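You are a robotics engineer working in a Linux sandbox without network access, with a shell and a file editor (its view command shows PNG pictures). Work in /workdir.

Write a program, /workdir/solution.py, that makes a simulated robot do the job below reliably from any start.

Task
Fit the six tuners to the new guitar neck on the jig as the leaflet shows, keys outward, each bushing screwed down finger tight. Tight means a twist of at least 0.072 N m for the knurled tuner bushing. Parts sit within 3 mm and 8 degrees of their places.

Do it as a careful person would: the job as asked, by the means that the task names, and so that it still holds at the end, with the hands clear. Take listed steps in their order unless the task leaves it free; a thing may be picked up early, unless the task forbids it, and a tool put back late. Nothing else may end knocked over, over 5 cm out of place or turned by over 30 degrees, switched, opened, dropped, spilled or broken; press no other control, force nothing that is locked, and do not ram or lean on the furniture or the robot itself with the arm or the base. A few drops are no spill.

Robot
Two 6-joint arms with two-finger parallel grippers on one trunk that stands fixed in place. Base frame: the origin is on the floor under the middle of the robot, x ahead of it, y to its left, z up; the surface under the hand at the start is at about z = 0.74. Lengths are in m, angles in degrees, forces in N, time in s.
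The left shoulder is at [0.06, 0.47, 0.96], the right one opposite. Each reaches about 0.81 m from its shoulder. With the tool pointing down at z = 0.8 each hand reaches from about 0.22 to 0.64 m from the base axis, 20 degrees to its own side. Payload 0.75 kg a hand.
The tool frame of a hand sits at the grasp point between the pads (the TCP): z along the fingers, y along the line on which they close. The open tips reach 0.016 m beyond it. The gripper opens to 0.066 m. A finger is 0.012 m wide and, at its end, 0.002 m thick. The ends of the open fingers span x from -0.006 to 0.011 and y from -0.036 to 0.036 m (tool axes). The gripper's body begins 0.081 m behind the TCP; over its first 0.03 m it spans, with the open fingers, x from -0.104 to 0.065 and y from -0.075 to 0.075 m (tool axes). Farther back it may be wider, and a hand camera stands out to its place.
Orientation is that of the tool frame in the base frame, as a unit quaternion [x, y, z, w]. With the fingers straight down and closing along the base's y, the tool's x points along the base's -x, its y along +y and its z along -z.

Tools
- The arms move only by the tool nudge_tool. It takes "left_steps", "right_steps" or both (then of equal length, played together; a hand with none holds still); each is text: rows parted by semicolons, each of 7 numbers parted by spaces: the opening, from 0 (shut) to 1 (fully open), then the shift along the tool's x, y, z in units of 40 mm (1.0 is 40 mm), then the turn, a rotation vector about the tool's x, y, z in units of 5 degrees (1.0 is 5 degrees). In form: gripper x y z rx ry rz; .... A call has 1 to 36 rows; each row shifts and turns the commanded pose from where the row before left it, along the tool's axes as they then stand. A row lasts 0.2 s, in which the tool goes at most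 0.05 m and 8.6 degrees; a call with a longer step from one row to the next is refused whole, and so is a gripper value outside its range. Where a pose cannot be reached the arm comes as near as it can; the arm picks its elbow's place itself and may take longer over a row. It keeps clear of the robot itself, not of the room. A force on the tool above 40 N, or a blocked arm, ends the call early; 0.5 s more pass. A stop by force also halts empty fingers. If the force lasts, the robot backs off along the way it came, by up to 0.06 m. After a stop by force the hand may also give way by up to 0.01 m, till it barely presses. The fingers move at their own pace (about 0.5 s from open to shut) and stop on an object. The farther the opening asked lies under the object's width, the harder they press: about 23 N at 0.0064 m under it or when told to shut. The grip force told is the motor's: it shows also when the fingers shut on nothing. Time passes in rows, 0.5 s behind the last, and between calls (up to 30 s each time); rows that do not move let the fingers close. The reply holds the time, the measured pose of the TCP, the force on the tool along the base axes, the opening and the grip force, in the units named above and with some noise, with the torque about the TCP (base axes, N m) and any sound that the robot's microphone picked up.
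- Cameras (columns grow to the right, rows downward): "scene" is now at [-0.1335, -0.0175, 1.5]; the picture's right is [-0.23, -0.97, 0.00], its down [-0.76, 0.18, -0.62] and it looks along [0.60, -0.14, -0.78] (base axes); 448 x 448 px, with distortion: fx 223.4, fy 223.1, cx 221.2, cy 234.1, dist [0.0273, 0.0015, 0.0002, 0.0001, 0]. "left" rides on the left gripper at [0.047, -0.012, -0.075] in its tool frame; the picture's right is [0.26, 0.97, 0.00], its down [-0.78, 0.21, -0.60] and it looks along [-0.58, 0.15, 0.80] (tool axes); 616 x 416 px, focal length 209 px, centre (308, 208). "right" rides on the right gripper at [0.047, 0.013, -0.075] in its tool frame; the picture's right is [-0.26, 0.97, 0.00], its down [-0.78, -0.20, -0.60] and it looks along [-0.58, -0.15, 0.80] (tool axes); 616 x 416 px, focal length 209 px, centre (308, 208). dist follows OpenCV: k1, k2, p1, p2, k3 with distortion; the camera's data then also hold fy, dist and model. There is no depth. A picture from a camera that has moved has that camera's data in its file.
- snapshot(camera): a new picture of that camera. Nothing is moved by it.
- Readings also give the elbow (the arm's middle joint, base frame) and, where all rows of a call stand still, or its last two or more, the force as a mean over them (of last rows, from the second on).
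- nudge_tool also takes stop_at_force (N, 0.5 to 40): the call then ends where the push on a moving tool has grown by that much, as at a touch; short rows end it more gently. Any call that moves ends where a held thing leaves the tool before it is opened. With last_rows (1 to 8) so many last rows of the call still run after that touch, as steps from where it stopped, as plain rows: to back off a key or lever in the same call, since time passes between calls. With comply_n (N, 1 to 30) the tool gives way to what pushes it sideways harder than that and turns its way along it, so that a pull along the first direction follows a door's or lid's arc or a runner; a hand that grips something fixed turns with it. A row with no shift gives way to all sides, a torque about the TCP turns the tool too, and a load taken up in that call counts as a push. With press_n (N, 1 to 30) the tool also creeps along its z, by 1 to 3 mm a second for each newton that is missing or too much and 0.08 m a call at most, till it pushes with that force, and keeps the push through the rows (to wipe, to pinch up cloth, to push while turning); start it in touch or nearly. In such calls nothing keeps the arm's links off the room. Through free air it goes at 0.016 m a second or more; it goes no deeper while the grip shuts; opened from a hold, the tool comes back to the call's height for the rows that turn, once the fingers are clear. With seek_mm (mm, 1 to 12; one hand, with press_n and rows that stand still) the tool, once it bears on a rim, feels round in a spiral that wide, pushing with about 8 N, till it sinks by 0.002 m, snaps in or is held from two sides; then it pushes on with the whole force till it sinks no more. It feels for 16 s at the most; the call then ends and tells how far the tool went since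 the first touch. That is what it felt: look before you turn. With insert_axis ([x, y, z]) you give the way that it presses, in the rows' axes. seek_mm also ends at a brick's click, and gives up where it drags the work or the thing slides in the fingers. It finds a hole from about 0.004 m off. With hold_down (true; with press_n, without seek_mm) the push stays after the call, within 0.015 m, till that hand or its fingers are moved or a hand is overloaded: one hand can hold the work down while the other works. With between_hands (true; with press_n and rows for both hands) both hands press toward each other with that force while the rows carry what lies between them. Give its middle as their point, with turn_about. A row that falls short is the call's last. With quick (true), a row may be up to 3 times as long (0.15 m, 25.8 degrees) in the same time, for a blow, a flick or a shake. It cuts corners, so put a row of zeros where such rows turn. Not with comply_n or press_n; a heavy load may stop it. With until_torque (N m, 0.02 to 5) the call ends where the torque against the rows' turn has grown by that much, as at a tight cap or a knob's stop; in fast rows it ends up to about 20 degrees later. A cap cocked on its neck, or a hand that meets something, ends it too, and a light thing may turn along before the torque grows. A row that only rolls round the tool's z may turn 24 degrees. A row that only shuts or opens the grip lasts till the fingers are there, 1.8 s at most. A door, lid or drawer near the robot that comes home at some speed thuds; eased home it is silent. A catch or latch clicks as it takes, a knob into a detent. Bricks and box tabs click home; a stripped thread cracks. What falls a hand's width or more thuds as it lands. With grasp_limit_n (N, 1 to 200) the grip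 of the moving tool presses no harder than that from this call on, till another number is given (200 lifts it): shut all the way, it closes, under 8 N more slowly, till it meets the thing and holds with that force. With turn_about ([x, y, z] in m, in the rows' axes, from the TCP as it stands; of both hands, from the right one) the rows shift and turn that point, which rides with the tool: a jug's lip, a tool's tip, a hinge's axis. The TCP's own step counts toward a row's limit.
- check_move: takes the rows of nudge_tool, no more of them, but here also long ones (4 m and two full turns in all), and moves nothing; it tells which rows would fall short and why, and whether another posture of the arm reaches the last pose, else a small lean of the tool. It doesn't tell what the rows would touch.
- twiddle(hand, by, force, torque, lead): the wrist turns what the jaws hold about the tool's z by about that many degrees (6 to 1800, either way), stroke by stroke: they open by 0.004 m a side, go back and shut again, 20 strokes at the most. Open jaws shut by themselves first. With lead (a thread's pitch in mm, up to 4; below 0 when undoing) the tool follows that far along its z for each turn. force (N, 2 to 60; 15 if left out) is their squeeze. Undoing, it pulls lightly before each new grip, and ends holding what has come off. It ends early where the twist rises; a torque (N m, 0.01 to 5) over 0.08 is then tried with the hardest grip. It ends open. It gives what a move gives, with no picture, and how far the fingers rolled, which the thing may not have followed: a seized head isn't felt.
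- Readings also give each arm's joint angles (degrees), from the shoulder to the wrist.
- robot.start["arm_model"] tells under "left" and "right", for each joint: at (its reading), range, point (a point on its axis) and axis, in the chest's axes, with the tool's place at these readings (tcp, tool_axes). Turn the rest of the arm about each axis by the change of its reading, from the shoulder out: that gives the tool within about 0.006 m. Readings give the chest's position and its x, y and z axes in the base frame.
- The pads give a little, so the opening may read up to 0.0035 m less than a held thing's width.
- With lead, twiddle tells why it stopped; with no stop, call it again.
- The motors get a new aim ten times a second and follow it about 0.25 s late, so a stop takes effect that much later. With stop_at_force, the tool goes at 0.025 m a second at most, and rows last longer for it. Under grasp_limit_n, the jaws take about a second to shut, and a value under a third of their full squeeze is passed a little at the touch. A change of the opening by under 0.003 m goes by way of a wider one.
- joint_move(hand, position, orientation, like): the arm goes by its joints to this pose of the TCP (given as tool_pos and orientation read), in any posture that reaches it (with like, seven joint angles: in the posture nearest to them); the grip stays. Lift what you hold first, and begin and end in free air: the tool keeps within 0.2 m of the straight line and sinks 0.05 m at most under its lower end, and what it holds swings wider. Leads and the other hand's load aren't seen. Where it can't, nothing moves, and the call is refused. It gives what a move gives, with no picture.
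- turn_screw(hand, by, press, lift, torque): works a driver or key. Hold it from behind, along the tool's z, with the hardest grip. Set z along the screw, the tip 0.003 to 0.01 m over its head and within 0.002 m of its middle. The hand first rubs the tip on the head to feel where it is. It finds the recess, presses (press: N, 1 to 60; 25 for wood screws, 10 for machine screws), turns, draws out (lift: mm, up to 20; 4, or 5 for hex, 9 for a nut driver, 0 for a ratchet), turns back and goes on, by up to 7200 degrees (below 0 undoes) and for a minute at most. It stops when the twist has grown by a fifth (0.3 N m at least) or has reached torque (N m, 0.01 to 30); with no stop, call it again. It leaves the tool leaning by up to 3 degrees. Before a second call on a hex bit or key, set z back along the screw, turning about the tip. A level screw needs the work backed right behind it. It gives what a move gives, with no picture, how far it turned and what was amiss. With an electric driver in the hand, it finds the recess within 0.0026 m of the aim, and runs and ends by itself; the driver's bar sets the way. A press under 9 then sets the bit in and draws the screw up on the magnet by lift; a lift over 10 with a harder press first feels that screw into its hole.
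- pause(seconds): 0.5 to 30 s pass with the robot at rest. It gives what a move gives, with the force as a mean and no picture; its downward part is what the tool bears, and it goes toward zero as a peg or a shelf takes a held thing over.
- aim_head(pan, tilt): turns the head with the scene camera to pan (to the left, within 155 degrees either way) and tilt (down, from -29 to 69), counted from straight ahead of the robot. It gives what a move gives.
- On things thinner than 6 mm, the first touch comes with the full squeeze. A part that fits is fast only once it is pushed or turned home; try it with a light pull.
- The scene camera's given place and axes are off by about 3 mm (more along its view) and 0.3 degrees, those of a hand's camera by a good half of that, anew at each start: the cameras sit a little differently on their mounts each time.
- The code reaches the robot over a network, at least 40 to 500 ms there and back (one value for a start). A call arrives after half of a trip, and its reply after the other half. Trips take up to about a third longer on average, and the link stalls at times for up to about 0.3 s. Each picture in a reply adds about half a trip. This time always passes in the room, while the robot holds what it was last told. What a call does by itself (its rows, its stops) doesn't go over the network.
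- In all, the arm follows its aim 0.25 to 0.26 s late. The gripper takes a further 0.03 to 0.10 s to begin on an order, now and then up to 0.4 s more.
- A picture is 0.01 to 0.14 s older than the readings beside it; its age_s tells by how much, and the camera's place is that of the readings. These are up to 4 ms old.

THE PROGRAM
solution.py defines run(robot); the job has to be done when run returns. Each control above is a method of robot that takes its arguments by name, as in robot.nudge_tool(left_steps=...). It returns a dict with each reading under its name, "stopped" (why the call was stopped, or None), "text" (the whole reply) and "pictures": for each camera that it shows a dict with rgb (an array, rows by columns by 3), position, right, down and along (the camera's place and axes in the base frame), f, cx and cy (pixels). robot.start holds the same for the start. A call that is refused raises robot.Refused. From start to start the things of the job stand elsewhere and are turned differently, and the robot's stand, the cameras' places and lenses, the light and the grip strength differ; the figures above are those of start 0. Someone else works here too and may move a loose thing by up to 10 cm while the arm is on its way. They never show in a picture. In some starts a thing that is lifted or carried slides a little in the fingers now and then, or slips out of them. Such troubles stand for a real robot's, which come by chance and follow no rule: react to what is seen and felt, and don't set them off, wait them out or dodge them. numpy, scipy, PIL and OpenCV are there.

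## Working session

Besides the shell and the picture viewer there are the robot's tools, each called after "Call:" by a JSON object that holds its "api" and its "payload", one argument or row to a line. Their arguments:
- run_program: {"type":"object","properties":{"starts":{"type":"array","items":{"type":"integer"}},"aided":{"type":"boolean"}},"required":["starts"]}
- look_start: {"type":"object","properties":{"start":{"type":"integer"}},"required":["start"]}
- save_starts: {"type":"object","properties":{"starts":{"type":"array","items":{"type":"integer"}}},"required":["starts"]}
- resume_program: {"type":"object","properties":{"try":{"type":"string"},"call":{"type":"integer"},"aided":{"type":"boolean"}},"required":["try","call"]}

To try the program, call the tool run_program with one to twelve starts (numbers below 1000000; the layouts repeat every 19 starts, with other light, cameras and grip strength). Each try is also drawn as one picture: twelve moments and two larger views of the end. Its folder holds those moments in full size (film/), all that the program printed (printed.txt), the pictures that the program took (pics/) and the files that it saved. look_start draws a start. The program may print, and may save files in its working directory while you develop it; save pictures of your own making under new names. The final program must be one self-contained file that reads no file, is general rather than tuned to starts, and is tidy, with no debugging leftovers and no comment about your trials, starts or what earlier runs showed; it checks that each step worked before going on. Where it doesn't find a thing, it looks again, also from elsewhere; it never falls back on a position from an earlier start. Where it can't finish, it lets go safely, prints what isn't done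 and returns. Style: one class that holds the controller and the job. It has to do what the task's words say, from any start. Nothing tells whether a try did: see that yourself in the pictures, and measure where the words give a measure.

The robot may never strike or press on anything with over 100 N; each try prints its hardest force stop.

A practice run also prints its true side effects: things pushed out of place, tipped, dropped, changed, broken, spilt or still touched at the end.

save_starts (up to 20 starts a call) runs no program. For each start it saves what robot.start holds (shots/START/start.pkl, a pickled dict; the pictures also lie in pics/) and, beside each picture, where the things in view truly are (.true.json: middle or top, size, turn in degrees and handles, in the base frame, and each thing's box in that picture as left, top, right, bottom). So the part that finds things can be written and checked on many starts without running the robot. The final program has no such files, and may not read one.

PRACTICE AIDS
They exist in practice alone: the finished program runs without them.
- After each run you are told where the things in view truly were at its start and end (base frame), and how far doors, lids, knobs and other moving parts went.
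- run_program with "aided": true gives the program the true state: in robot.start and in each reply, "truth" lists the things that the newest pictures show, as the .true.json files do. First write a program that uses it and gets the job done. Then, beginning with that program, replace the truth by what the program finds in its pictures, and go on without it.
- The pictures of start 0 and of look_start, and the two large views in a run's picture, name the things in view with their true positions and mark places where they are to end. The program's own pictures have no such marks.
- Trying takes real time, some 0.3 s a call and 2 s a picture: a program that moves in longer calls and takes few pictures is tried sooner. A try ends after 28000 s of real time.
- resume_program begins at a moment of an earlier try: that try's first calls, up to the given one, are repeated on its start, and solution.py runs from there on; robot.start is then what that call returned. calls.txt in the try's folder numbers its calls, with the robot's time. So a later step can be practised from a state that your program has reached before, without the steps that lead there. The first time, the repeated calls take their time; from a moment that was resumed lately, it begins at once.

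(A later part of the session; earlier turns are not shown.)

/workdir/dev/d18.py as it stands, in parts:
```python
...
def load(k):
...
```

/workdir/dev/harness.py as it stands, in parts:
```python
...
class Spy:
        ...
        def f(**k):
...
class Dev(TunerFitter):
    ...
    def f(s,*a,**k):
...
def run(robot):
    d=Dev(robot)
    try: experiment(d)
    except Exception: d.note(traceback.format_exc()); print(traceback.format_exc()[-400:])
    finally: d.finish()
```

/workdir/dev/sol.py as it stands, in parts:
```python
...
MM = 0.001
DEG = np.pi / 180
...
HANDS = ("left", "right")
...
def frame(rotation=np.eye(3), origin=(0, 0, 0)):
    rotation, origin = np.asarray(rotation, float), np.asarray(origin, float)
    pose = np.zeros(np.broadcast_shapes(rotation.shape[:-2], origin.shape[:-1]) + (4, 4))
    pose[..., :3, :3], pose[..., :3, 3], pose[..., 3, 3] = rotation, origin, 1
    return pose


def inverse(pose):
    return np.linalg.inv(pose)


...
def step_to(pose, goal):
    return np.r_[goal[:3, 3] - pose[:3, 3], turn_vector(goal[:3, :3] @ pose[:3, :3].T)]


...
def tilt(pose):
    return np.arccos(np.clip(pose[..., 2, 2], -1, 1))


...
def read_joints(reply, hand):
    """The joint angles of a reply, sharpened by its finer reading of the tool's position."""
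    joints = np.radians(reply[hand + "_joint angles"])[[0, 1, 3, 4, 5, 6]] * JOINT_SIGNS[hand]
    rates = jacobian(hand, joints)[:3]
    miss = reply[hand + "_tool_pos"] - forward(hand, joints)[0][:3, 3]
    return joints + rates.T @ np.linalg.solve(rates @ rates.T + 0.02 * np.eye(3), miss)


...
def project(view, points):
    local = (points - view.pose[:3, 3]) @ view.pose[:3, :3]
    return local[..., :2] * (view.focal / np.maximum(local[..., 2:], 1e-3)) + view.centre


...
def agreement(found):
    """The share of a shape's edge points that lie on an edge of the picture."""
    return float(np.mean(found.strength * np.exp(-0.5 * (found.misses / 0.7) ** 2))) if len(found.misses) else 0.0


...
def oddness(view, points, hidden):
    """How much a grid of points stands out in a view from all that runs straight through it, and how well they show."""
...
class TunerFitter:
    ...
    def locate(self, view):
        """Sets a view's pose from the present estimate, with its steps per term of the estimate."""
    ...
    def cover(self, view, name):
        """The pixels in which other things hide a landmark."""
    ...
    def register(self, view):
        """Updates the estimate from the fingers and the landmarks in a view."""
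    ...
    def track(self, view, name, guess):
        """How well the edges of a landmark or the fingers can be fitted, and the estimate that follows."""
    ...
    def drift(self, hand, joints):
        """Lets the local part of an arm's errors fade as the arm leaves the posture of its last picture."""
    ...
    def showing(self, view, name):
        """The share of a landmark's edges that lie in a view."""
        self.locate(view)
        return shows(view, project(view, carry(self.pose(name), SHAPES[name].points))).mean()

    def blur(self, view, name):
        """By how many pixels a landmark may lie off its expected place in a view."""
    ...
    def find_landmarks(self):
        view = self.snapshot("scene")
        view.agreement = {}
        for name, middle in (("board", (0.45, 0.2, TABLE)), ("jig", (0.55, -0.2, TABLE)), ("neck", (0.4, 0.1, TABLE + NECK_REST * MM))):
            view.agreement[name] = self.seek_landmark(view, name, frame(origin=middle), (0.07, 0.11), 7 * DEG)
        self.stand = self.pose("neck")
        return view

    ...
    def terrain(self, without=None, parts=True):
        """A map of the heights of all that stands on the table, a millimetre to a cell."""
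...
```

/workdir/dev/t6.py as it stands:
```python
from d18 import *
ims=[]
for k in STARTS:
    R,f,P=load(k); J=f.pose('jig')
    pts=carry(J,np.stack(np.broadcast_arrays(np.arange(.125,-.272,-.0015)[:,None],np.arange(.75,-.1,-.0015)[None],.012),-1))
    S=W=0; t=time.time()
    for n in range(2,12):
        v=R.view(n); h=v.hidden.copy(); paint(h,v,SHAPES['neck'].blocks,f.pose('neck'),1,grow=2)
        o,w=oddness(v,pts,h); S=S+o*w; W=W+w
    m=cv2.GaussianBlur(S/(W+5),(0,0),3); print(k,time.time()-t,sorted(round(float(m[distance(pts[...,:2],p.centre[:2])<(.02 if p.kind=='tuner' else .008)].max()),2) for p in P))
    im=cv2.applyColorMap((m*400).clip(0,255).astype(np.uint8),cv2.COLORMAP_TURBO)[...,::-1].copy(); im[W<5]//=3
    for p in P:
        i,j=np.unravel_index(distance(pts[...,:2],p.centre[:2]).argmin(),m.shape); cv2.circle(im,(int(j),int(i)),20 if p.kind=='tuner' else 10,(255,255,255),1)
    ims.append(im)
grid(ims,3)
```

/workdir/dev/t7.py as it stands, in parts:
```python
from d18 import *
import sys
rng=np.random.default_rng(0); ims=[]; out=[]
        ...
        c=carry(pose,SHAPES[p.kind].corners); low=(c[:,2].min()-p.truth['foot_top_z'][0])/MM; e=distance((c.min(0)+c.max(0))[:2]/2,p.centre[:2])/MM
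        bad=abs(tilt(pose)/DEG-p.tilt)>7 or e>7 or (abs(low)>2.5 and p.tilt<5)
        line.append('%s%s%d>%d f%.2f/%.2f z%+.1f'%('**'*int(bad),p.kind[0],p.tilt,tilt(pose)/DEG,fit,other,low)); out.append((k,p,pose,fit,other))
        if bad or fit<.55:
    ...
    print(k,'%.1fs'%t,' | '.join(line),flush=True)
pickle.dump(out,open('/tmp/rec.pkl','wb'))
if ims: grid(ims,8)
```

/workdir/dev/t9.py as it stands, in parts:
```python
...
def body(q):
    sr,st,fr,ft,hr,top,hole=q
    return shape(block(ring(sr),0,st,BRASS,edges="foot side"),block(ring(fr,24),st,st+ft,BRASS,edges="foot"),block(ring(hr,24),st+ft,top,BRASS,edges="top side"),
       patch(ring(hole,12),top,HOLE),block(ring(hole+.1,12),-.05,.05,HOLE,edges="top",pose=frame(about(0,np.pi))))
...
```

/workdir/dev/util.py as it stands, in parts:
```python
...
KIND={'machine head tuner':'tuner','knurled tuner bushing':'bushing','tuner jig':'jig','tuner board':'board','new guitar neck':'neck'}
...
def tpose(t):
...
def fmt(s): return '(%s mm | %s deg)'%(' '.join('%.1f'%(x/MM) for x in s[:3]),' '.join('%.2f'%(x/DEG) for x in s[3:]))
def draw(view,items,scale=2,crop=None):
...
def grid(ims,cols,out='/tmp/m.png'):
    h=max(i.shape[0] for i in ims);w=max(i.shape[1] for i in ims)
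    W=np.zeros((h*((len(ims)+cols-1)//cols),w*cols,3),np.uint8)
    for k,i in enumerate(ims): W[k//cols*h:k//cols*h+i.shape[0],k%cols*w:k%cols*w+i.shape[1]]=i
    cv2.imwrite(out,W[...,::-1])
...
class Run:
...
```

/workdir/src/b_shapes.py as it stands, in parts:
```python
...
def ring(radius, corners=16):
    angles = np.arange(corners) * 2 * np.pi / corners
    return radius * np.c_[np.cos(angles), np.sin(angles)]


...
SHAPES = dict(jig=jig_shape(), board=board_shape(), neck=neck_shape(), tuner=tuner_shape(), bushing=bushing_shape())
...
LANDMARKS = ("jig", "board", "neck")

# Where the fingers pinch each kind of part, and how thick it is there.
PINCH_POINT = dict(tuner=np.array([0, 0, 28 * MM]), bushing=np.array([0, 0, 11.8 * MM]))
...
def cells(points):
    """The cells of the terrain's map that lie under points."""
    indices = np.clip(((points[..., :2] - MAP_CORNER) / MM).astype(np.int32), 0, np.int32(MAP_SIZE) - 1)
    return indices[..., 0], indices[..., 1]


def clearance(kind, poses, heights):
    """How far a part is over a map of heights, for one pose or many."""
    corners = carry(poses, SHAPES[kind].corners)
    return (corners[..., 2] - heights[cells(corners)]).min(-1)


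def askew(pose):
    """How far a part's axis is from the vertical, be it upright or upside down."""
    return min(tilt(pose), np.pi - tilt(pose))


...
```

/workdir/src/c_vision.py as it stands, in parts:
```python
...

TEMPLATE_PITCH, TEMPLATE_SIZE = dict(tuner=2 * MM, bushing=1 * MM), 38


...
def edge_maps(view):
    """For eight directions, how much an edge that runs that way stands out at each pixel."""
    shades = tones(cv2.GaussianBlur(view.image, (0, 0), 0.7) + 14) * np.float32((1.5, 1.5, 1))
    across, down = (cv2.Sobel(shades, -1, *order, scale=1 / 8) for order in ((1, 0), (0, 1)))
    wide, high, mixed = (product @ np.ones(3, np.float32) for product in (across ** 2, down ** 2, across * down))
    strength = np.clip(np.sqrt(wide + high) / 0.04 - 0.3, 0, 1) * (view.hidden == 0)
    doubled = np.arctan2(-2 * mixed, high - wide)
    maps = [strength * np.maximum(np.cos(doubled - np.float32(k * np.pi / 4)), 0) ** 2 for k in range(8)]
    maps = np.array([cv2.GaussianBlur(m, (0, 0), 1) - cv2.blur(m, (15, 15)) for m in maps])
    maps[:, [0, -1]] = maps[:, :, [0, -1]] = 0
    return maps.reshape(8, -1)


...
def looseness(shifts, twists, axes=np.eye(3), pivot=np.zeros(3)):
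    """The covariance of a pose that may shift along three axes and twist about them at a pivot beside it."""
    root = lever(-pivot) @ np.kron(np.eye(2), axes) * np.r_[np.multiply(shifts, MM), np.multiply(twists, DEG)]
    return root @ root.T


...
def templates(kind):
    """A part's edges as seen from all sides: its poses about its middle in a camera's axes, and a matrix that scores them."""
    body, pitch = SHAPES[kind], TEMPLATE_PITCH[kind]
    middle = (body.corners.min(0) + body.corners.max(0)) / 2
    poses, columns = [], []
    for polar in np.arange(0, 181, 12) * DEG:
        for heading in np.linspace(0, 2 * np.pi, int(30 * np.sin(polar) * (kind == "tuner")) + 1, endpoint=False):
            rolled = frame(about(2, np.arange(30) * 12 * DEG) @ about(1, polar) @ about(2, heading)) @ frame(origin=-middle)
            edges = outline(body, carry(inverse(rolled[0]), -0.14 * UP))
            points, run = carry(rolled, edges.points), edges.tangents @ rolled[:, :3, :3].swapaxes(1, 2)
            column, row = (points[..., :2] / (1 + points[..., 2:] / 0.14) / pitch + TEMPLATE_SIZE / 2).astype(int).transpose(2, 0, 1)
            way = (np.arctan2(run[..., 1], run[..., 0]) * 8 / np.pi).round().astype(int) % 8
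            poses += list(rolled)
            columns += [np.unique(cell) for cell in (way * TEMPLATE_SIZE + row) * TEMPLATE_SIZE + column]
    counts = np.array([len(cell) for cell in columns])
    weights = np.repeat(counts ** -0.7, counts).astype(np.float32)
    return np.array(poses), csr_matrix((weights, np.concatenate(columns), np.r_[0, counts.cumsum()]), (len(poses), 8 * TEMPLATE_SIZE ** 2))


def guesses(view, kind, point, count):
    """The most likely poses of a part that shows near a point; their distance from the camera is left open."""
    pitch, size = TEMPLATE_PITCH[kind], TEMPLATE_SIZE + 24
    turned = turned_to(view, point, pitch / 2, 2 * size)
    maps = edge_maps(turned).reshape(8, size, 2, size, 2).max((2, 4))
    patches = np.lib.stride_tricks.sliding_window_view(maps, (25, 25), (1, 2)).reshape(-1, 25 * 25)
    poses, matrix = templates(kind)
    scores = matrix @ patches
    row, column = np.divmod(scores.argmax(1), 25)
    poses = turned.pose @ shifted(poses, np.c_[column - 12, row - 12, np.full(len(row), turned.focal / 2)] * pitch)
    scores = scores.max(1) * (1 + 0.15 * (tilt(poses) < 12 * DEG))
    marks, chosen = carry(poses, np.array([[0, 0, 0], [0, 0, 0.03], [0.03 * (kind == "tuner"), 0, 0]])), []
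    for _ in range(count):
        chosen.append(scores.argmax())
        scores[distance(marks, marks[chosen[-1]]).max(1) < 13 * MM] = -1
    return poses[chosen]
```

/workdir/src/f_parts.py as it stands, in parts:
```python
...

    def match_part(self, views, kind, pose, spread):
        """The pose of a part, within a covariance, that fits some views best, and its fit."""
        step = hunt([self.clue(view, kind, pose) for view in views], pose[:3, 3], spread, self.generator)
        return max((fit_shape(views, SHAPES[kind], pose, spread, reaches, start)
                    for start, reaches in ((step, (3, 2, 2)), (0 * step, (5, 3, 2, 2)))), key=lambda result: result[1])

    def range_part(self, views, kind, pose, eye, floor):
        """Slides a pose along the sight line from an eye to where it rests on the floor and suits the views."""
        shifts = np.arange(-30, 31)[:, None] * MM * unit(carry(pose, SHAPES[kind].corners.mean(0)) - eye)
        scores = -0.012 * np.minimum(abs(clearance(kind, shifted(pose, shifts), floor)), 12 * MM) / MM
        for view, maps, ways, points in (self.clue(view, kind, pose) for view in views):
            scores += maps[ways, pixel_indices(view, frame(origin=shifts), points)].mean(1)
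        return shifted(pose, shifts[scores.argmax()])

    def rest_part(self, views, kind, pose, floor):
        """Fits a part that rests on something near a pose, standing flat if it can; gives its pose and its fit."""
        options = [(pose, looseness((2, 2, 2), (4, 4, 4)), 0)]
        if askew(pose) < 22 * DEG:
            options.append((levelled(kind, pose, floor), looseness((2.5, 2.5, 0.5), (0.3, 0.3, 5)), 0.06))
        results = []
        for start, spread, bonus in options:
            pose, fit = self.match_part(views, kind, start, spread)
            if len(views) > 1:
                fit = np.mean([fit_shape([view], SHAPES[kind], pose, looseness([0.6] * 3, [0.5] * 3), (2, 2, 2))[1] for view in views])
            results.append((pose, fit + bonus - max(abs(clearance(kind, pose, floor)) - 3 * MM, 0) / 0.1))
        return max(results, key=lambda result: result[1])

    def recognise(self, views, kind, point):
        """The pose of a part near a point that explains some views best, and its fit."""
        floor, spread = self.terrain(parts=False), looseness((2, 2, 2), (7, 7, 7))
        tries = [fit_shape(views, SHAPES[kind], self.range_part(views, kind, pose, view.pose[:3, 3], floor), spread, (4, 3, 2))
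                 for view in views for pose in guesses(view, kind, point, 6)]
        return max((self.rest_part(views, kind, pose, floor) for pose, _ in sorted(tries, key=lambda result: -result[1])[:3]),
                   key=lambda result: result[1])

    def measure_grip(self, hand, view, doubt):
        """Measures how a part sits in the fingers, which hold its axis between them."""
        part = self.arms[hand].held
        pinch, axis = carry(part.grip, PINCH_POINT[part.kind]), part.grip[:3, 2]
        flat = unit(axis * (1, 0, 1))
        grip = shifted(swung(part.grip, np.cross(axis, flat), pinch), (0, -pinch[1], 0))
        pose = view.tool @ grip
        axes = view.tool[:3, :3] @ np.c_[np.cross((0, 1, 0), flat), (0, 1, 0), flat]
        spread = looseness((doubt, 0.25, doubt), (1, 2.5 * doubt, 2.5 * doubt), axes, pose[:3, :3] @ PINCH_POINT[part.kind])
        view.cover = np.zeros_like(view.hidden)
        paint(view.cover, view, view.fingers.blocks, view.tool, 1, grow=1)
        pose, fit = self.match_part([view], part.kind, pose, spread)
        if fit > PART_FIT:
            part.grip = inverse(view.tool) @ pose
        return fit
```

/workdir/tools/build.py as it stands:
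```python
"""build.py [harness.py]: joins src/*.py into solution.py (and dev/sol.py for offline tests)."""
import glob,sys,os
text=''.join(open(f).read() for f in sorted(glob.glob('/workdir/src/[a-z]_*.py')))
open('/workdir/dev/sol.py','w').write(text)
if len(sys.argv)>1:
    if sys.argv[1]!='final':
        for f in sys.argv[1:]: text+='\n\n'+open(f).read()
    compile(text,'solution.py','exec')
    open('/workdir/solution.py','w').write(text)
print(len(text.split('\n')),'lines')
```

View /tmp/m.png

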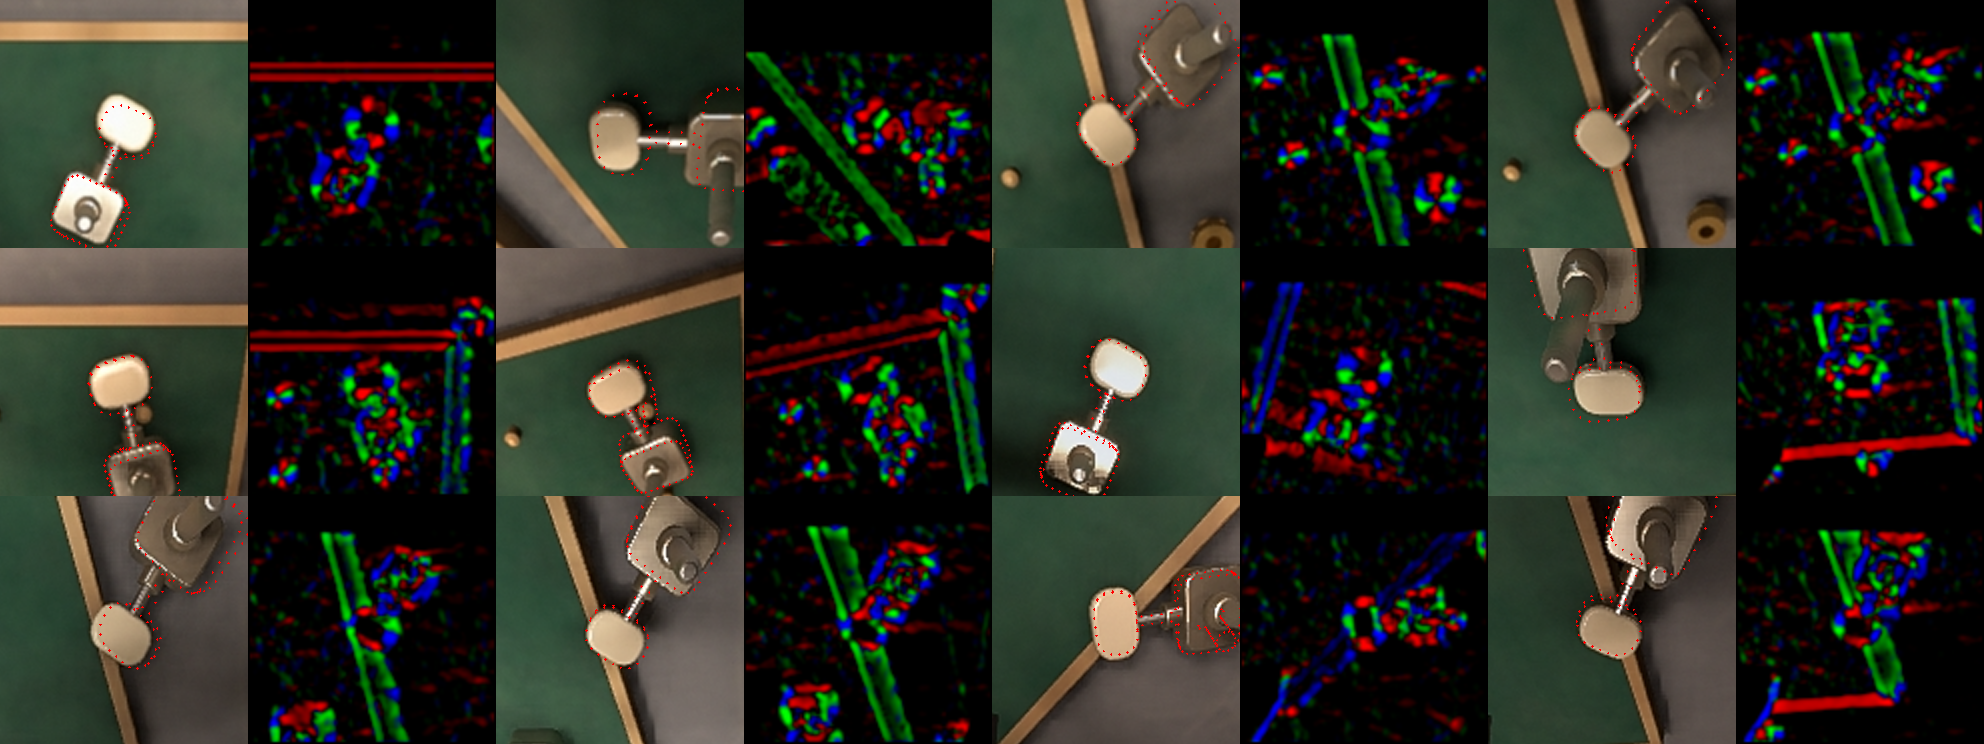

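```bash
cd /workdir; python - <<'E'
p='/workdir/src/c_vision.py'; s=open(p).read()
s=s.replace("TEMPLATE_PITCH, TEMPLATE_SIZE = dict(tuner=2 * MM, bushing=1 * MM), 38\n","TEMPLATE_PITCH, TEMPLATE_SIZE = dict(tuner=2 * MM, bushing=1 * MM), 44\n")
s=s.replace('''    body, pitch = SHAPES[kind], TEMPLATE_PITCH[kind]
    middle = (body.corners.min(0) + body.corners.max(0)) / 2
    poses, columns = [], []
''','''    body, pitch, poses, columns = SHAPES[kind], TEMPLATE_PITCH[kind], [], []
''').replace("frame(origin=-middle)","frame(origin=-MIDDLE[kind])")
s=s.replace("(1 + 0.15 * (tilt(poses) < 12 * DEG))","(1 + 0.1 * (askew(poses) < 12 * DEG) * (kind == 'bushing') + 0.1 * (tilt(poses) < 12 * DEG) - 0.15 * (tilt(poses) > 135 * DEG) * (kind == 'tuner'))")
s=s.replace("strength = np.clip(np.sqrt(wide + high) / 0.04 - 0.3, 0, 1) * (view.hidden == 0)","strength = np.sqrt(wide + high)\n    strength = np.clip(strength / np.maximum(0.04, 0.6 * cv2.dilate(strength, np.ones((5, 5)))) - 0.3, 0, 1) * (view.hidden == 0)")
open(p,'w').write(s)
p='/workdir/src/b_shapes.py'; s=open(p).read()
s=s.replace("# Where the fingers pinch each","MIDDLE = dict(tuner=np.array([13, 0, 8]) * MM, bushing=np.array([0, 0, 9]) * MM)\n\n# Where the fingers pinch each")
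s=s.replace("return min(tilt(pose), np.pi - tilt(pose))","return np.minimum(tilt(pose), np.pi - tilt(pose))")
open(p,'w').write(s)
p='/workdir/src/f_parts.py'; s=open(p).read()
a=s.index("    def recognise("); b=s.index("    def measure_grip(")
s=s[:a]+'''    def recognise(self, views, kind, point):
        """The pose of a part near a point that explains some views best, and its fit."""
        floor, tries = self.terrain(parts=False), []
        point = np.r_[point[:2], floor[cells(point + np.c_[ring(12 * MM), np.zeros(16)])].mean() + 9 * MM]
        for view in views:
            for pose in guesses(view, kind, point, 6):
                pose = self.range_part(views, kind, pose, view.pose[:3, 3], floor)
                pose, fit = self.match_part(views, kind, pose, looseness((2, 2, 2), (6, 6, 6)), 1)
                tries.append((pose, fit - misplacement(kind, pose, floor)))
        return max((self.rest_part(views, kind, pose, floor) for pose, _ in sorted(tries, key=lambda result: -result[1])[:3]),
                   key=lambda result: result[1])

'''+s[b:]
s=s.replace("fit + bonus - max(abs(clearance(kind, pose, floor)) - 3 * MM, 0) / 0.1","fit + bonus - misplacement(kind, pose, floor)")
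s=s.replace("def match_part(self, views, kind, pose, spread):","def match_part(self, views, kind, pose, spread, starts=2):").replace("(0 * step, (5, 3, 2, 2)))), key","(0 * step, (5, 3, 2, 2)))[:starts]), key")
open(p,'w').write(s)
p='/workdir/src/b_shapes.py'; s=open(p).read()
s=s.replace('''def askew(pose):''','''def misplacement(kind, pose, heights):
    """What it takes off a pose's fit that the part would float or sink into things."""
    return max(abs(clearance(kind, pose, heights)) - 3 * MM, 0) / 0.1


def askew(pose):''')
open(p,'w').write(s)
E
cat > dev/t7all.sh <<'E'
cd /workdir/dev; export OMP_NUM_THREADS=1 OPENBLAS_NUM_THREADS=1
(OUT=1 python t7.py 19 22 24 25 28 29 > /tmp/a.txt) & OUT=2 python t7.py 30 32 34 35 36 27 > /tmp/b.txt; wait; cat /tmp/a.txt /tmp/b.txt
E
python - <<'E'
p='/workdir/dev/t7.py'; s=open(p).read()
s=s.replace("open('/tmp/rec.pkl','wb')","open('/tmp/rec%s.pkl'%os.environ.get('OUT',''),'wb')").replace("grid(ims,8)","grid(ims,8,'/tmp/m%s.png'%os.environ.get('OUT',''))").replace("import sys","import sys,os").replace("or e>7 or","or e>(7 if p.tilt<5 else 14) or")
s=s.replace("line.append('%s%s%d>%d f%.2f/%.2f z%+.1f'%('**'*int(bad),p.kind[0],p.tilt,tilt(pose)/DEG,fit,other,low))","line.append('%s%s%d>%d %.0f/%.0f'%('**'*int(bad),p.kind[0],p.tilt,tilt(pose)/DEG,fit*100,other*100))")
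open(p,'w').write(s)
E
python tools/build.py; time bash dev/t7all.sh
```

```text
1568 lines
19 2.8s t0>0 71/44 | t0>0 69/47 | t0>0 75/38 | t0>0 75/35 | b0>0 93/39 | b0>0 94/55 | b90>93 73/45 | t0>0 79/40 | b0>0 95/39 | b0>0 95/28 | b0>0 89/38 | t0>0 78/45
22 2.8s b0>0 91/44 | b0>0 96/31 | t0>0 73/39 | b0>0 94/37 | b0>0 98/33 | t0>0 73/38 | b0>0 99/24 | t0>0 77/42 | t37>36 75/42 | t0>0 67/44 | b0>0 83/30 | t106>105 65/39
24 2.8s b0>0 88/31 | t0>0 70/40 | b0>0 98/25 | t0>0 76/35 | t0>0 75/43 | b0>0 95/23 | t15>14 75/42 | t15>14 70/35 | t42>40 71/39 | b0>0 96/36 | b0>0 92/26 | b0>0 90/19
25 3.1s t0>0 68/43 | b0>0 97/39 | b180>179 81/37 | t0>0 78/47 | t0>0 76/41 | b0>0 85/29 | b0>0 87/23 | t0>0 70/45 | b0>0 92/34 | t0>0 76/38 | t0>0 74/47 | b0>0 92/17
28 3.3s b0>0 95/29 | t107>106 67/31 | b0>0 96/31 | t0>0 70/39 | t0>0 67/43 | t15>14 76/47 | t0>0 80/40 | t0>0 79/42 | b90>95 77/48 | b69>70 80/32 | b0>0 96/25 | b0>0 92/26
29 3.1s b0>0 86/34 | t0>0 65/45 | b0>0 72/31 | b0>0 91/57 | b90>91 80/39 | b0>0 92/28 | t0>0 80/42 | t0>0 71/39 | t0>0 73/44 | b90>89 77/33 | t14>14 69/39 | t0>0 73/44
30 2.9s b0>0 95/30 | t0>0 62/47 | b0>0 94/32 | t0>0 59/47 | t0>0 72/40 | b0>0 86/28 | t0>0 68/44 | t0>0 69/42 | b0>0 91/38 | t107>107 74/40 | b0>0 93/22 | b0>0 93/36
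32 2.5s b0>0 95/26 | b180>179 83/41 | b0>0 80/23 | b0>0 79/18 | t23>20 70/46 | b0>0 95/57 | b0>0 85/32 | t24>23 75/45 | t0>0 68/44 | t0>0 76/42 | t0>0 75/43 | t90>89 65/40
34 3.4s b0>0 92/39 | b0>0 94/42 | b0>0 74/33 | b0>0 90/31 | t0>0 73/50 | t36>35 55/43 | t0>0 56/40 | t0>0 57/39 | t0>0 57/37 | **t107>108 58/47 | b90>91 79/37 | b0>0 67/30
35 2.9s b0>0 95/28 | b0>0 85/25 | b0>0 88/35 | t90>90 66/46 | t0>0 77/38 | t0>0 72/39 | b180>179 78/30 | b0>0 95/32 | t0>0 74/40 | b0>0 94/33 | t0>0 73/42 | t0>0 72/42
36 3.0s b0>0 94/32 | t0>0 67/48 | t90>90 68/49 | b0>0 91/46 | b0>0 92/33 | **b0>0 88/40 | b0>0 92/24 | b0>0 89/37 | t0>0 76/49 | t16>15 70/48 | t0>0 68/42 | t16>15 61/45
27 3.1s b0>0 96/32 | b180>179 73/23 | b0>0 93/25 | t26>25 73/40 | b0>0 81/27 | t0>0 76/40 | b0>0 80/22 | b0>0 91/18 | t0>0 70/39 | t0>0 78/37 | t0>0 70/46 | t19>18 72/54
real	3m34.809s
user	6m46.031s
sys	0m18.734s
```

```bash
cd /workdir
cd dev; grep ' look ' ../runs/018_start34/log.txt | tail -24 | sed -E 's/.*look //' | tr '\n' '|'; cat t1.py; cat > t11.py <<'E'
from d18 import *
out=pickle.load(open('/tmp/rec2.pkl','rb')); ims=[]
for k,p,pose,fit,other in out:
    if (k==34 and fit<.7) or (k==36 and p.kind=='bushing' and abs(pose[2,3]-p.truth['foot_top_z'][0])>.002):
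        R=Run(f'018_start{k}'); print(k,p.kind,pose[:3,3],p.centre,p.truth['foot_top_z'])
        for n in p.views:
            v=R.view(n); h=(.04 if p.kind=='tuner' else .025)*209/((p.centre-v.pose[:3,3])@v.pose[:3,2])
            ims.append(cv2.resize(draw(v,[(SHAPES[p.kind],pose,(255,0,0))]+[(SHAPES[a],b,(255,0,255)) for a,b in v.marks.items()],140/h,(project(v,p.centre),h)),(280,280)))
grid(ims,6)
E
python t11.py
```

```text
12 left j0.76 n0.79 b0.89 0.1s|13 left j0.80 n0.74 b0.88 0.2s|14 left j0.75 b0.96 0.1s|15 left j0.78 b0.93 n0.78 0.2s|16 left b0.73 j0.70 0.3s|17 left j0.76 b0.98 n0.76 0.1s|18 left j0.77 b0.91 n0.53 0.6s|19 left j0.77 b0.96 n0.74 0.1s|20 left j0.75 b0.92 0.1s|21 left j0.81 b0.94 0.1s|22 left b0.91 0.3s|23 left b0.96 j0.75 n0.96 0.2s|24 left b0.91 j0.87 0.5s|25 left j0.83 b0.12 0.3s|26 left b0.88 0.2s|27 left b0.94 j0.68 0.1s|28 left b0.90 j0.77 0.2s|29 left b0.80 0.1s|30 left b0.84 0.1s|31 left b0.76 0.1s|32 left b0.98 0.2s|33 left b0.97 0.1s|34 left b0.95 j0.76 0.4s|35 left b0.75 0.1s|from util import *
ims=[]
def err(f,T): return ' '.join('%s(%.0f %.0f %.1f)'%(n[0],*(step_to(T[n],f.pose(n))[[0,1,5]]/[MM,MM,DEG])) for n in LANDMARKS if n in T)
for k in range(19):
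    st=pickle.load(open(f'/workdir/shots/{k}/start.pkl','rb')); f=TunerFitter(Fake(st)); t=time.time()
    v=f.find_landmarks(); T={KIND[x['name']]:tpose(x) for x in truth0(k) if x['name'] in KIND}
    o=[k,'%.1f'%(time.time()-t),err(f,T),*['%.2f'%a for a in v.agreement.values()]]
    for h in HANDS:
        t=time.time(); v=f.look(h); o+=['| %.1fs'%(time.time()-t),' '.join('%s%.2f'%(n[0],a) for n,a in v.agreement.items())]
    print(*o,err(f,T))
34 tuner [0.553 0.072 0.745] [0.535 0.057 0.763] [0.74, 0.786]
34 tuner [0.636 0.089 0.739] [0.632 0.104 0.76 ] [0.74, 0.781]
34 tuner [0.571 0.189 0.75 ] [0.554 0.188 0.772] [0.752, 0.793]
34 tuner [0.624 0.189 0.739] [0.637 0.18  0.76 ] [0.74, 0.781]
34 tuner [0.431 0.274 0.757] [0.418 0.295 0.747] [0.728, 0.766]
34 bushing [0.636 0.256 0.74 ] [0.636 0.25  0.748] [0.74, 0.755]
36 bushing [0.587 0.118 0.743] [0.591 0.115 0.748] [0.74, 0.755]
```

View /tmp/m.png

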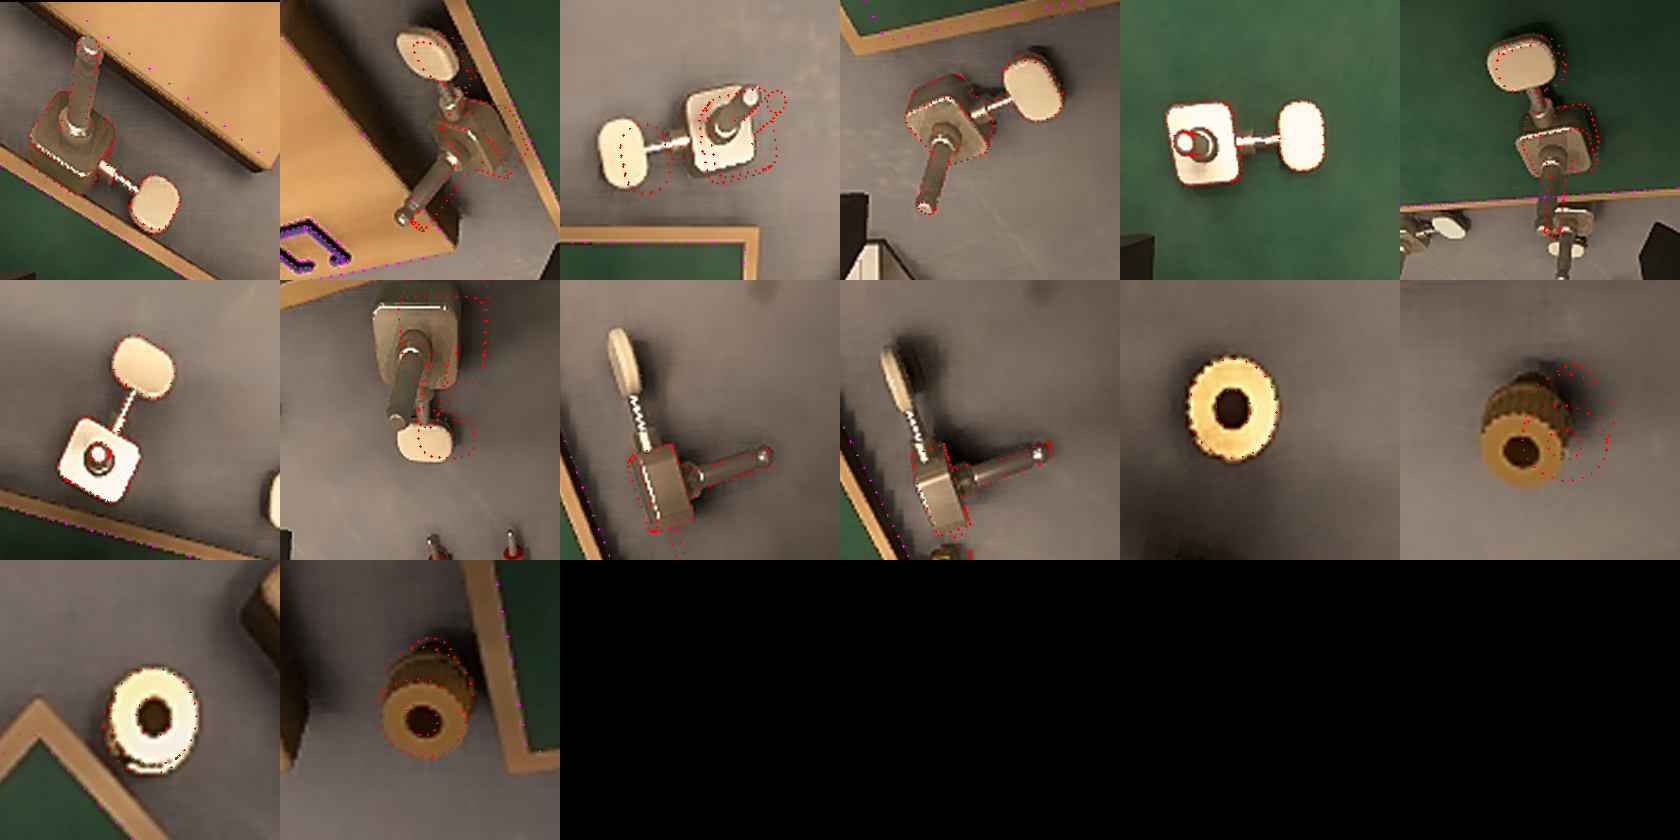

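```bash
cd /workdir/dev; ls ../runs/018_start34/pics | head -8; cat ../runs/018_start34/pics/$(ls ../runs/018_start34/pics | grep -v true | grep json | tail -1); echo; cat > replay.py <<'E'
from util import *
import sys
class Replay:
    def __init__(s,run):
        s.R=Run(run); s.dir=f'/workdir/runs/{run}/pics/'
        s.start=dict(s.R.replies[0][3]); s.n=0
        k=int(run.split('start')[1]); 
    def pic(s,f):
        d=json.load(open(f[:-4]+'.json')); d['rgb']=cv2.imread(f)[...,::-1]; return d
    def snapshot(s,camera): return dict(pictures={camera:s.pic(s.R.files[s.n-1])})
    def goto(s,f,n):
        s.n=n; c=s.R.views[n]['call']; f.reply=[r for r in s.R.replies if r[0]<c][-1][3] if n>0 else None
E
python - <<'E'
from replay import *
r=Replay('018_start34'); print([(n,v['call']) for n,v in r.R.views.items()][:6],[x[0] for x in r.R.replies][:12], r.R.files[:3]); print(list(r.R.replies[0][3]))
E
```

```text
000_left.json
000_left.png
000_right.json
000_right.png
000_scene.json
000_scene.png
003_scene.json
003_scene.png
{"position": [0.552, 0.2872, 0.8688], "right": [0.2182, 0.9636, -0.1546], "down": [0.4464, 0.0423, 0.8938], "along": [0.8678, -0.2641, -0.421], "f": 209.2, "cx": 308.0, "cy": 208.0, "age_s": 0.031}
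[(1, 5), (2, 7), (3, 9), (4, 11), (5, 14), (6, 16)] [1, 2, 4, 6, 8, 10, 12, 13, 15, 17, 19, 21] ['/workdir/runs/018_start34/pics/003_scene.png', '/workdir/runs/018_start34/pics/005_right.png', '/workdir/runs/018_start34/pics/008_right.png']
['stopped', 't', 'left_tool_pos', 'left_orientation', 'left_force', 'left_ft_torque', 'left_width', 'left_finger_force', 'left_joint angles', 'left_elbow', 'right_tool_pos', 'right_orientation', 'right_force', 'right_ft_torque', 'right_width', 'right_finger_force', 'right_joint angles', 'right_elbow', 'chest position', 'chest axes', 'head pan, tilt']
```

```bash
cd /workdir/dev; cat > replay.py <<'E'
from util import *
import sys
class Replay:
    def __init__(s,run):
        s.R=Run(run); s.dir=f'/workdir/runs/{run}/pics/'; s.n=1
        s.start=dict(s.R.replies[0][3]); s.start['pictures']={}
        k=int(run.split('start')[1])
        for h in HANDS:
            j=read_joints(s.start,h); p=s.pic(s.dir+f'000_{h}.png'); s.start['pictures'][h]=p
    def pic(s,f):
        d=json.load(open(f[:-4]+'.json')); d['rgb']=cv2.imread(f)[...,::-1]; return d
    def snapshot(s,camera): return dict(pictures={camera:s.pic(s.R.files[s.n-1])})
    def goto(s,f,n):
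        s.n=n; c=int(s.R.files[n-1].split('/')[-1].split('_')[0]); f.reply=[r for r in s.R.replies if r[0]<c][-1][3]
    def fitter(s,run):
        f=TunerFitter(s); old=pickle.load(open(f'/workdir/runs/{run}/ck_survey.pkl','rb'))
        for h in HANDS: f.arms[h].mount=old['arms'][h].mount
        s.goto(f,1); f.find_landmarks(); return f
def true_marks(R):
    T={}
    for v in R.views.values():
        for t in v['truth'] or []:
            if KIND.get(t['name']) in LANDMARKS: T[KIND[t['name']]]=tpose(t)
    return T
if __name__=='__main__':
    run=sys.argv[1]; r=Replay(run); f=r.fitter(run); T=true_marks(r.R)
    for n in range(2,len(r.R.views)+1):
        r.goto(f,n); v=f.snapshot(r.R.views[n]['camera']); p=v.pose.copy(); f.drift(v.camera,v.joints); b=[f.blur(v,m) for m in LANDMARKS]; f.register(v)
        G=f.pose('jig')@inverse(T['jig'])
        print(n,v.camera[0],(v.joints/DEG).round().astype(int),'innov',fmt(step_to(p,v.pose)),'blur',np.round(b,1),' '.join('%s%.2f'%(m[0],a) for m,a in v.agreement.items()),'board',np.round(step_to(G@T['board'],f.pose('board'))[[0,1,5]]/[MM,MM,DEG],1))
E
python replay.py 018_start34 | tail -26
```

```text
10 l [-41  18  90   0  72 -44] innov (0.4 -0.8 -0.3 mm | 0.38 -0.03 0.10 deg) blur [0.  1.6 1.6] b0.94 n0.84 board [-0.1 -0.9  0.1]
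11 l [-44  32  69  -3  70  13] innov (1.6 -1.3 -0.4 mm | 0.12 -0.05 0.08 deg) blur [1.1 1.2 1.2] j0.76 b0.97 board [-0.  -0.9  0.1]
12 l [-57  36  83   0  62   0] innov (1.3 -0.1 -1.0 mm | -0.04 -0.02 -0.09 deg) blur [1.2 1.8 1.3] j0.76 n0.79 b0.89 board [-0.1 -0.9  0.1]
13 l [-56  22 110  -3  29   3] innov (1.8 -1.3 -0.7 mm | -0.01 0.15 -0.11 deg) blur [1.5 2.  1.5] j0.80 n0.74 b0.88 board [-0.2 -0.9  0.1]
14 l [-50  42  69   0  70 -23] innov (-0.3 0.7 0.6 mm | -0.03 0.07 -0.02 deg) blur [1.  1.2 0. ] j0.76 b0.96 board [-0.2 -0.8  0.1]
15 l [-49  31  96  -6  34  11] innov (-0.1 -1.1 -0.3 mm | 0.09 -0.07 0.17 deg) blur [1.  1.4 1.2] j0.77 b0.93 n0.78 board [-0.2 -0.8  0.1]
16 l [-47  45  64   0  70 -80] innov (-0.6 0.8 -0.1 mm | -0.09 0.19 -0.09 deg) blur [1.3 1.2 0. ] b0.73 j0.74 board [-1.3 -1.8  0.1]
17 l [-46  28 102 -18  22  25] innov (0.3 -0.8 0.0 mm | 0.21 0.07 0.09 deg) blur [1.2 1.5 1.2] j0.76 b0.99 n0.76 board [-1.4 -1.8  0.4]
18 l [-47  17 115   1  48  -6] innov (1.0 -0.5 1.0 mm | 0.15 -0.08 0.10 deg) blur [1.  1.2 1. ] j0.77 b0.92 n0.52 board [-1.7 -1.9  0.4]
19 l [-44   5 136 -15  21  25] innov (0.4 0.8 0.9 mm | 0.28 0.10 0.04 deg) blur [1.  1.4 1.1] j0.77 b0.96 n0.74 board [-1.9 -1.9  0.5]
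20 l [-40  23 103   1  54   1] innov (0.9 0.1 0.7 mm | 0.12 0.05 0.08 deg) blur [0.9 1.1 0. ] j0.75 b0.92 board [-1.8 -1.8  0.5]
21 l [-39  10 126  -5  24   6] innov (-0.0 0.5 0.8 mm | 0.12 0.11 -0.04 deg) blur [0.9 1.  0. ] j0.81 b0.94 board [-1.8 -1.8  0.5]
22 l [ -38   51   57   -7   65 -144] innov (-0.3 -0.1 0.5 mm | 0.09 -0.21 -0.06 deg) blur [1.8 1.6 0. ] b0.91 board [2.6 1.6 0.5]
23 l [-41  41  79  -4  31   3] innov (0.4 0.4 0.2 mm | 0.04 0.10 -0.16 deg) blur [1.2 1.8 1.3] b0.96 j0.75 n0.96 board [-0.5 -1.1  0.4]
24 l [-36  48  58   8  55 152] innov (-0.0 -0.6 -0.2 mm | 0.24 -0.06 -0.45 deg) blur [2.3 2.2 0. ] b0.91 j0.87 board [-0.1 -0.3  0. ]
25 l [-31  51  58   2  41  -7] innov (0.1 0.0 0.6 mm | -0.00 0.09 -0.00 deg) blur [1.8 2.  0. ] j0.82 b0.31 board [ 2.7  7.3 -0.2]
26 l [-23  46  64 -11  70 -99] innov (-0.1 -0.1 -0.3 mm | 0.09 -0.01 -0.01 deg) blur [0.  1.9 0. ] b0.88 board [ 3.5  1.7 -0.1]
27 l [-30  34  93   1  23  -5] innov (0.6 0.4 0.5 mm | 0.10 0.00 -0.15 deg) blur [1.3 1.7 0. ] b0.95 j0.69 board [ 1.9 -0.5 -0.2]
28 l [-33  50  55  12  58 139] innov (-0.6 -0.1 -0.3 mm | 0.16 0.02 0.10 deg) blur [1.4 1.4 0. ] b0.90 j0.75 board [-0.  7. -0.]
29 l [-25  50  60  -3  40   3] innov (0.5 -0.0 0.1 mm | -0.01 -0.06 0.03 deg) blur [1.2 1.6 0. ] b0.80 board [-0.1  6.9  0. ]
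30 l [-24  26  97   1  58   1] innov (0.2 0.4 0.1 mm | 0.03 -0.13 0.14 deg) blur [0.  1.2 0. ] b0.84 board [-0.2  6.6  0. ]
31 l [-22  11 124  -5  26   7] innov (-0.1 -0.5 0.1 mm | -0.10 0.17 -0.01 deg) blur [0.  1.1 0. ] b0.76 board [-0.1  6.8  0. ]
32 l [-26  35  85   1  61  -1] innov (0.0 0.0 0.0 mm | 0.01 0.00 0.00 deg) blur [0.  1.3 0. ] b0.98 board [-1.6 -1.4 -0. ]
33 l [-25  21 111  -3  28   3] innov (-0.1 0.3 0.2 mm | -0.13 0.17 -0.03 deg) blur [0.  1.3 0. ] b0.97 board [-0.8 -1.5 -0. ]
34 l [-24  50  57   4  63 150] innov (-0.1 -0.2 -0.1 mm | 0.15 -0.07 0.04 deg) blur [1.1 1.5 0. ] b0.95 j0.76 board [-0.7 -0.1  0.3]
35 l [-18  42  77 -10  32  14] innov (0.3 -0.1 0.1 mm | -0.00 -0.04 -0.02 deg) blur [1.4 1.7 0. ] b0.75 board [-0.8 -0.1  0.3]
```

```bash
cd /workdir/dev; cat > t12.py <<'E'
from replay import *
run='018_start34'; r=Replay(run); f=r.fitter(run); ims=[]
for n in range(2,29):
    r.goto(f,n); v=f.snapshot(r.R.views[n]['camera'])
    if n in(16,22,25,28):
        v.cover=f.cover(v,'board'); print(n,f.track(v,'board',f.state)[0],f.showing(v,'board')); f.locate(v)
        ims.append(draw(v,[(SHAPES[m],f.pose(m),(255,0,255)) for m in LANDMARKS],1.5))
    f.register(v)
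grid(ims,2)
E
python t12.py
```

```text
16 0.7133863514391973 0.8457943925233645
22 0.44851973541376033 0.5467289719626168
25 0.0025990281156288335 0.2102803738317757
28 0.43332457107409433 0.7149532710280374
```

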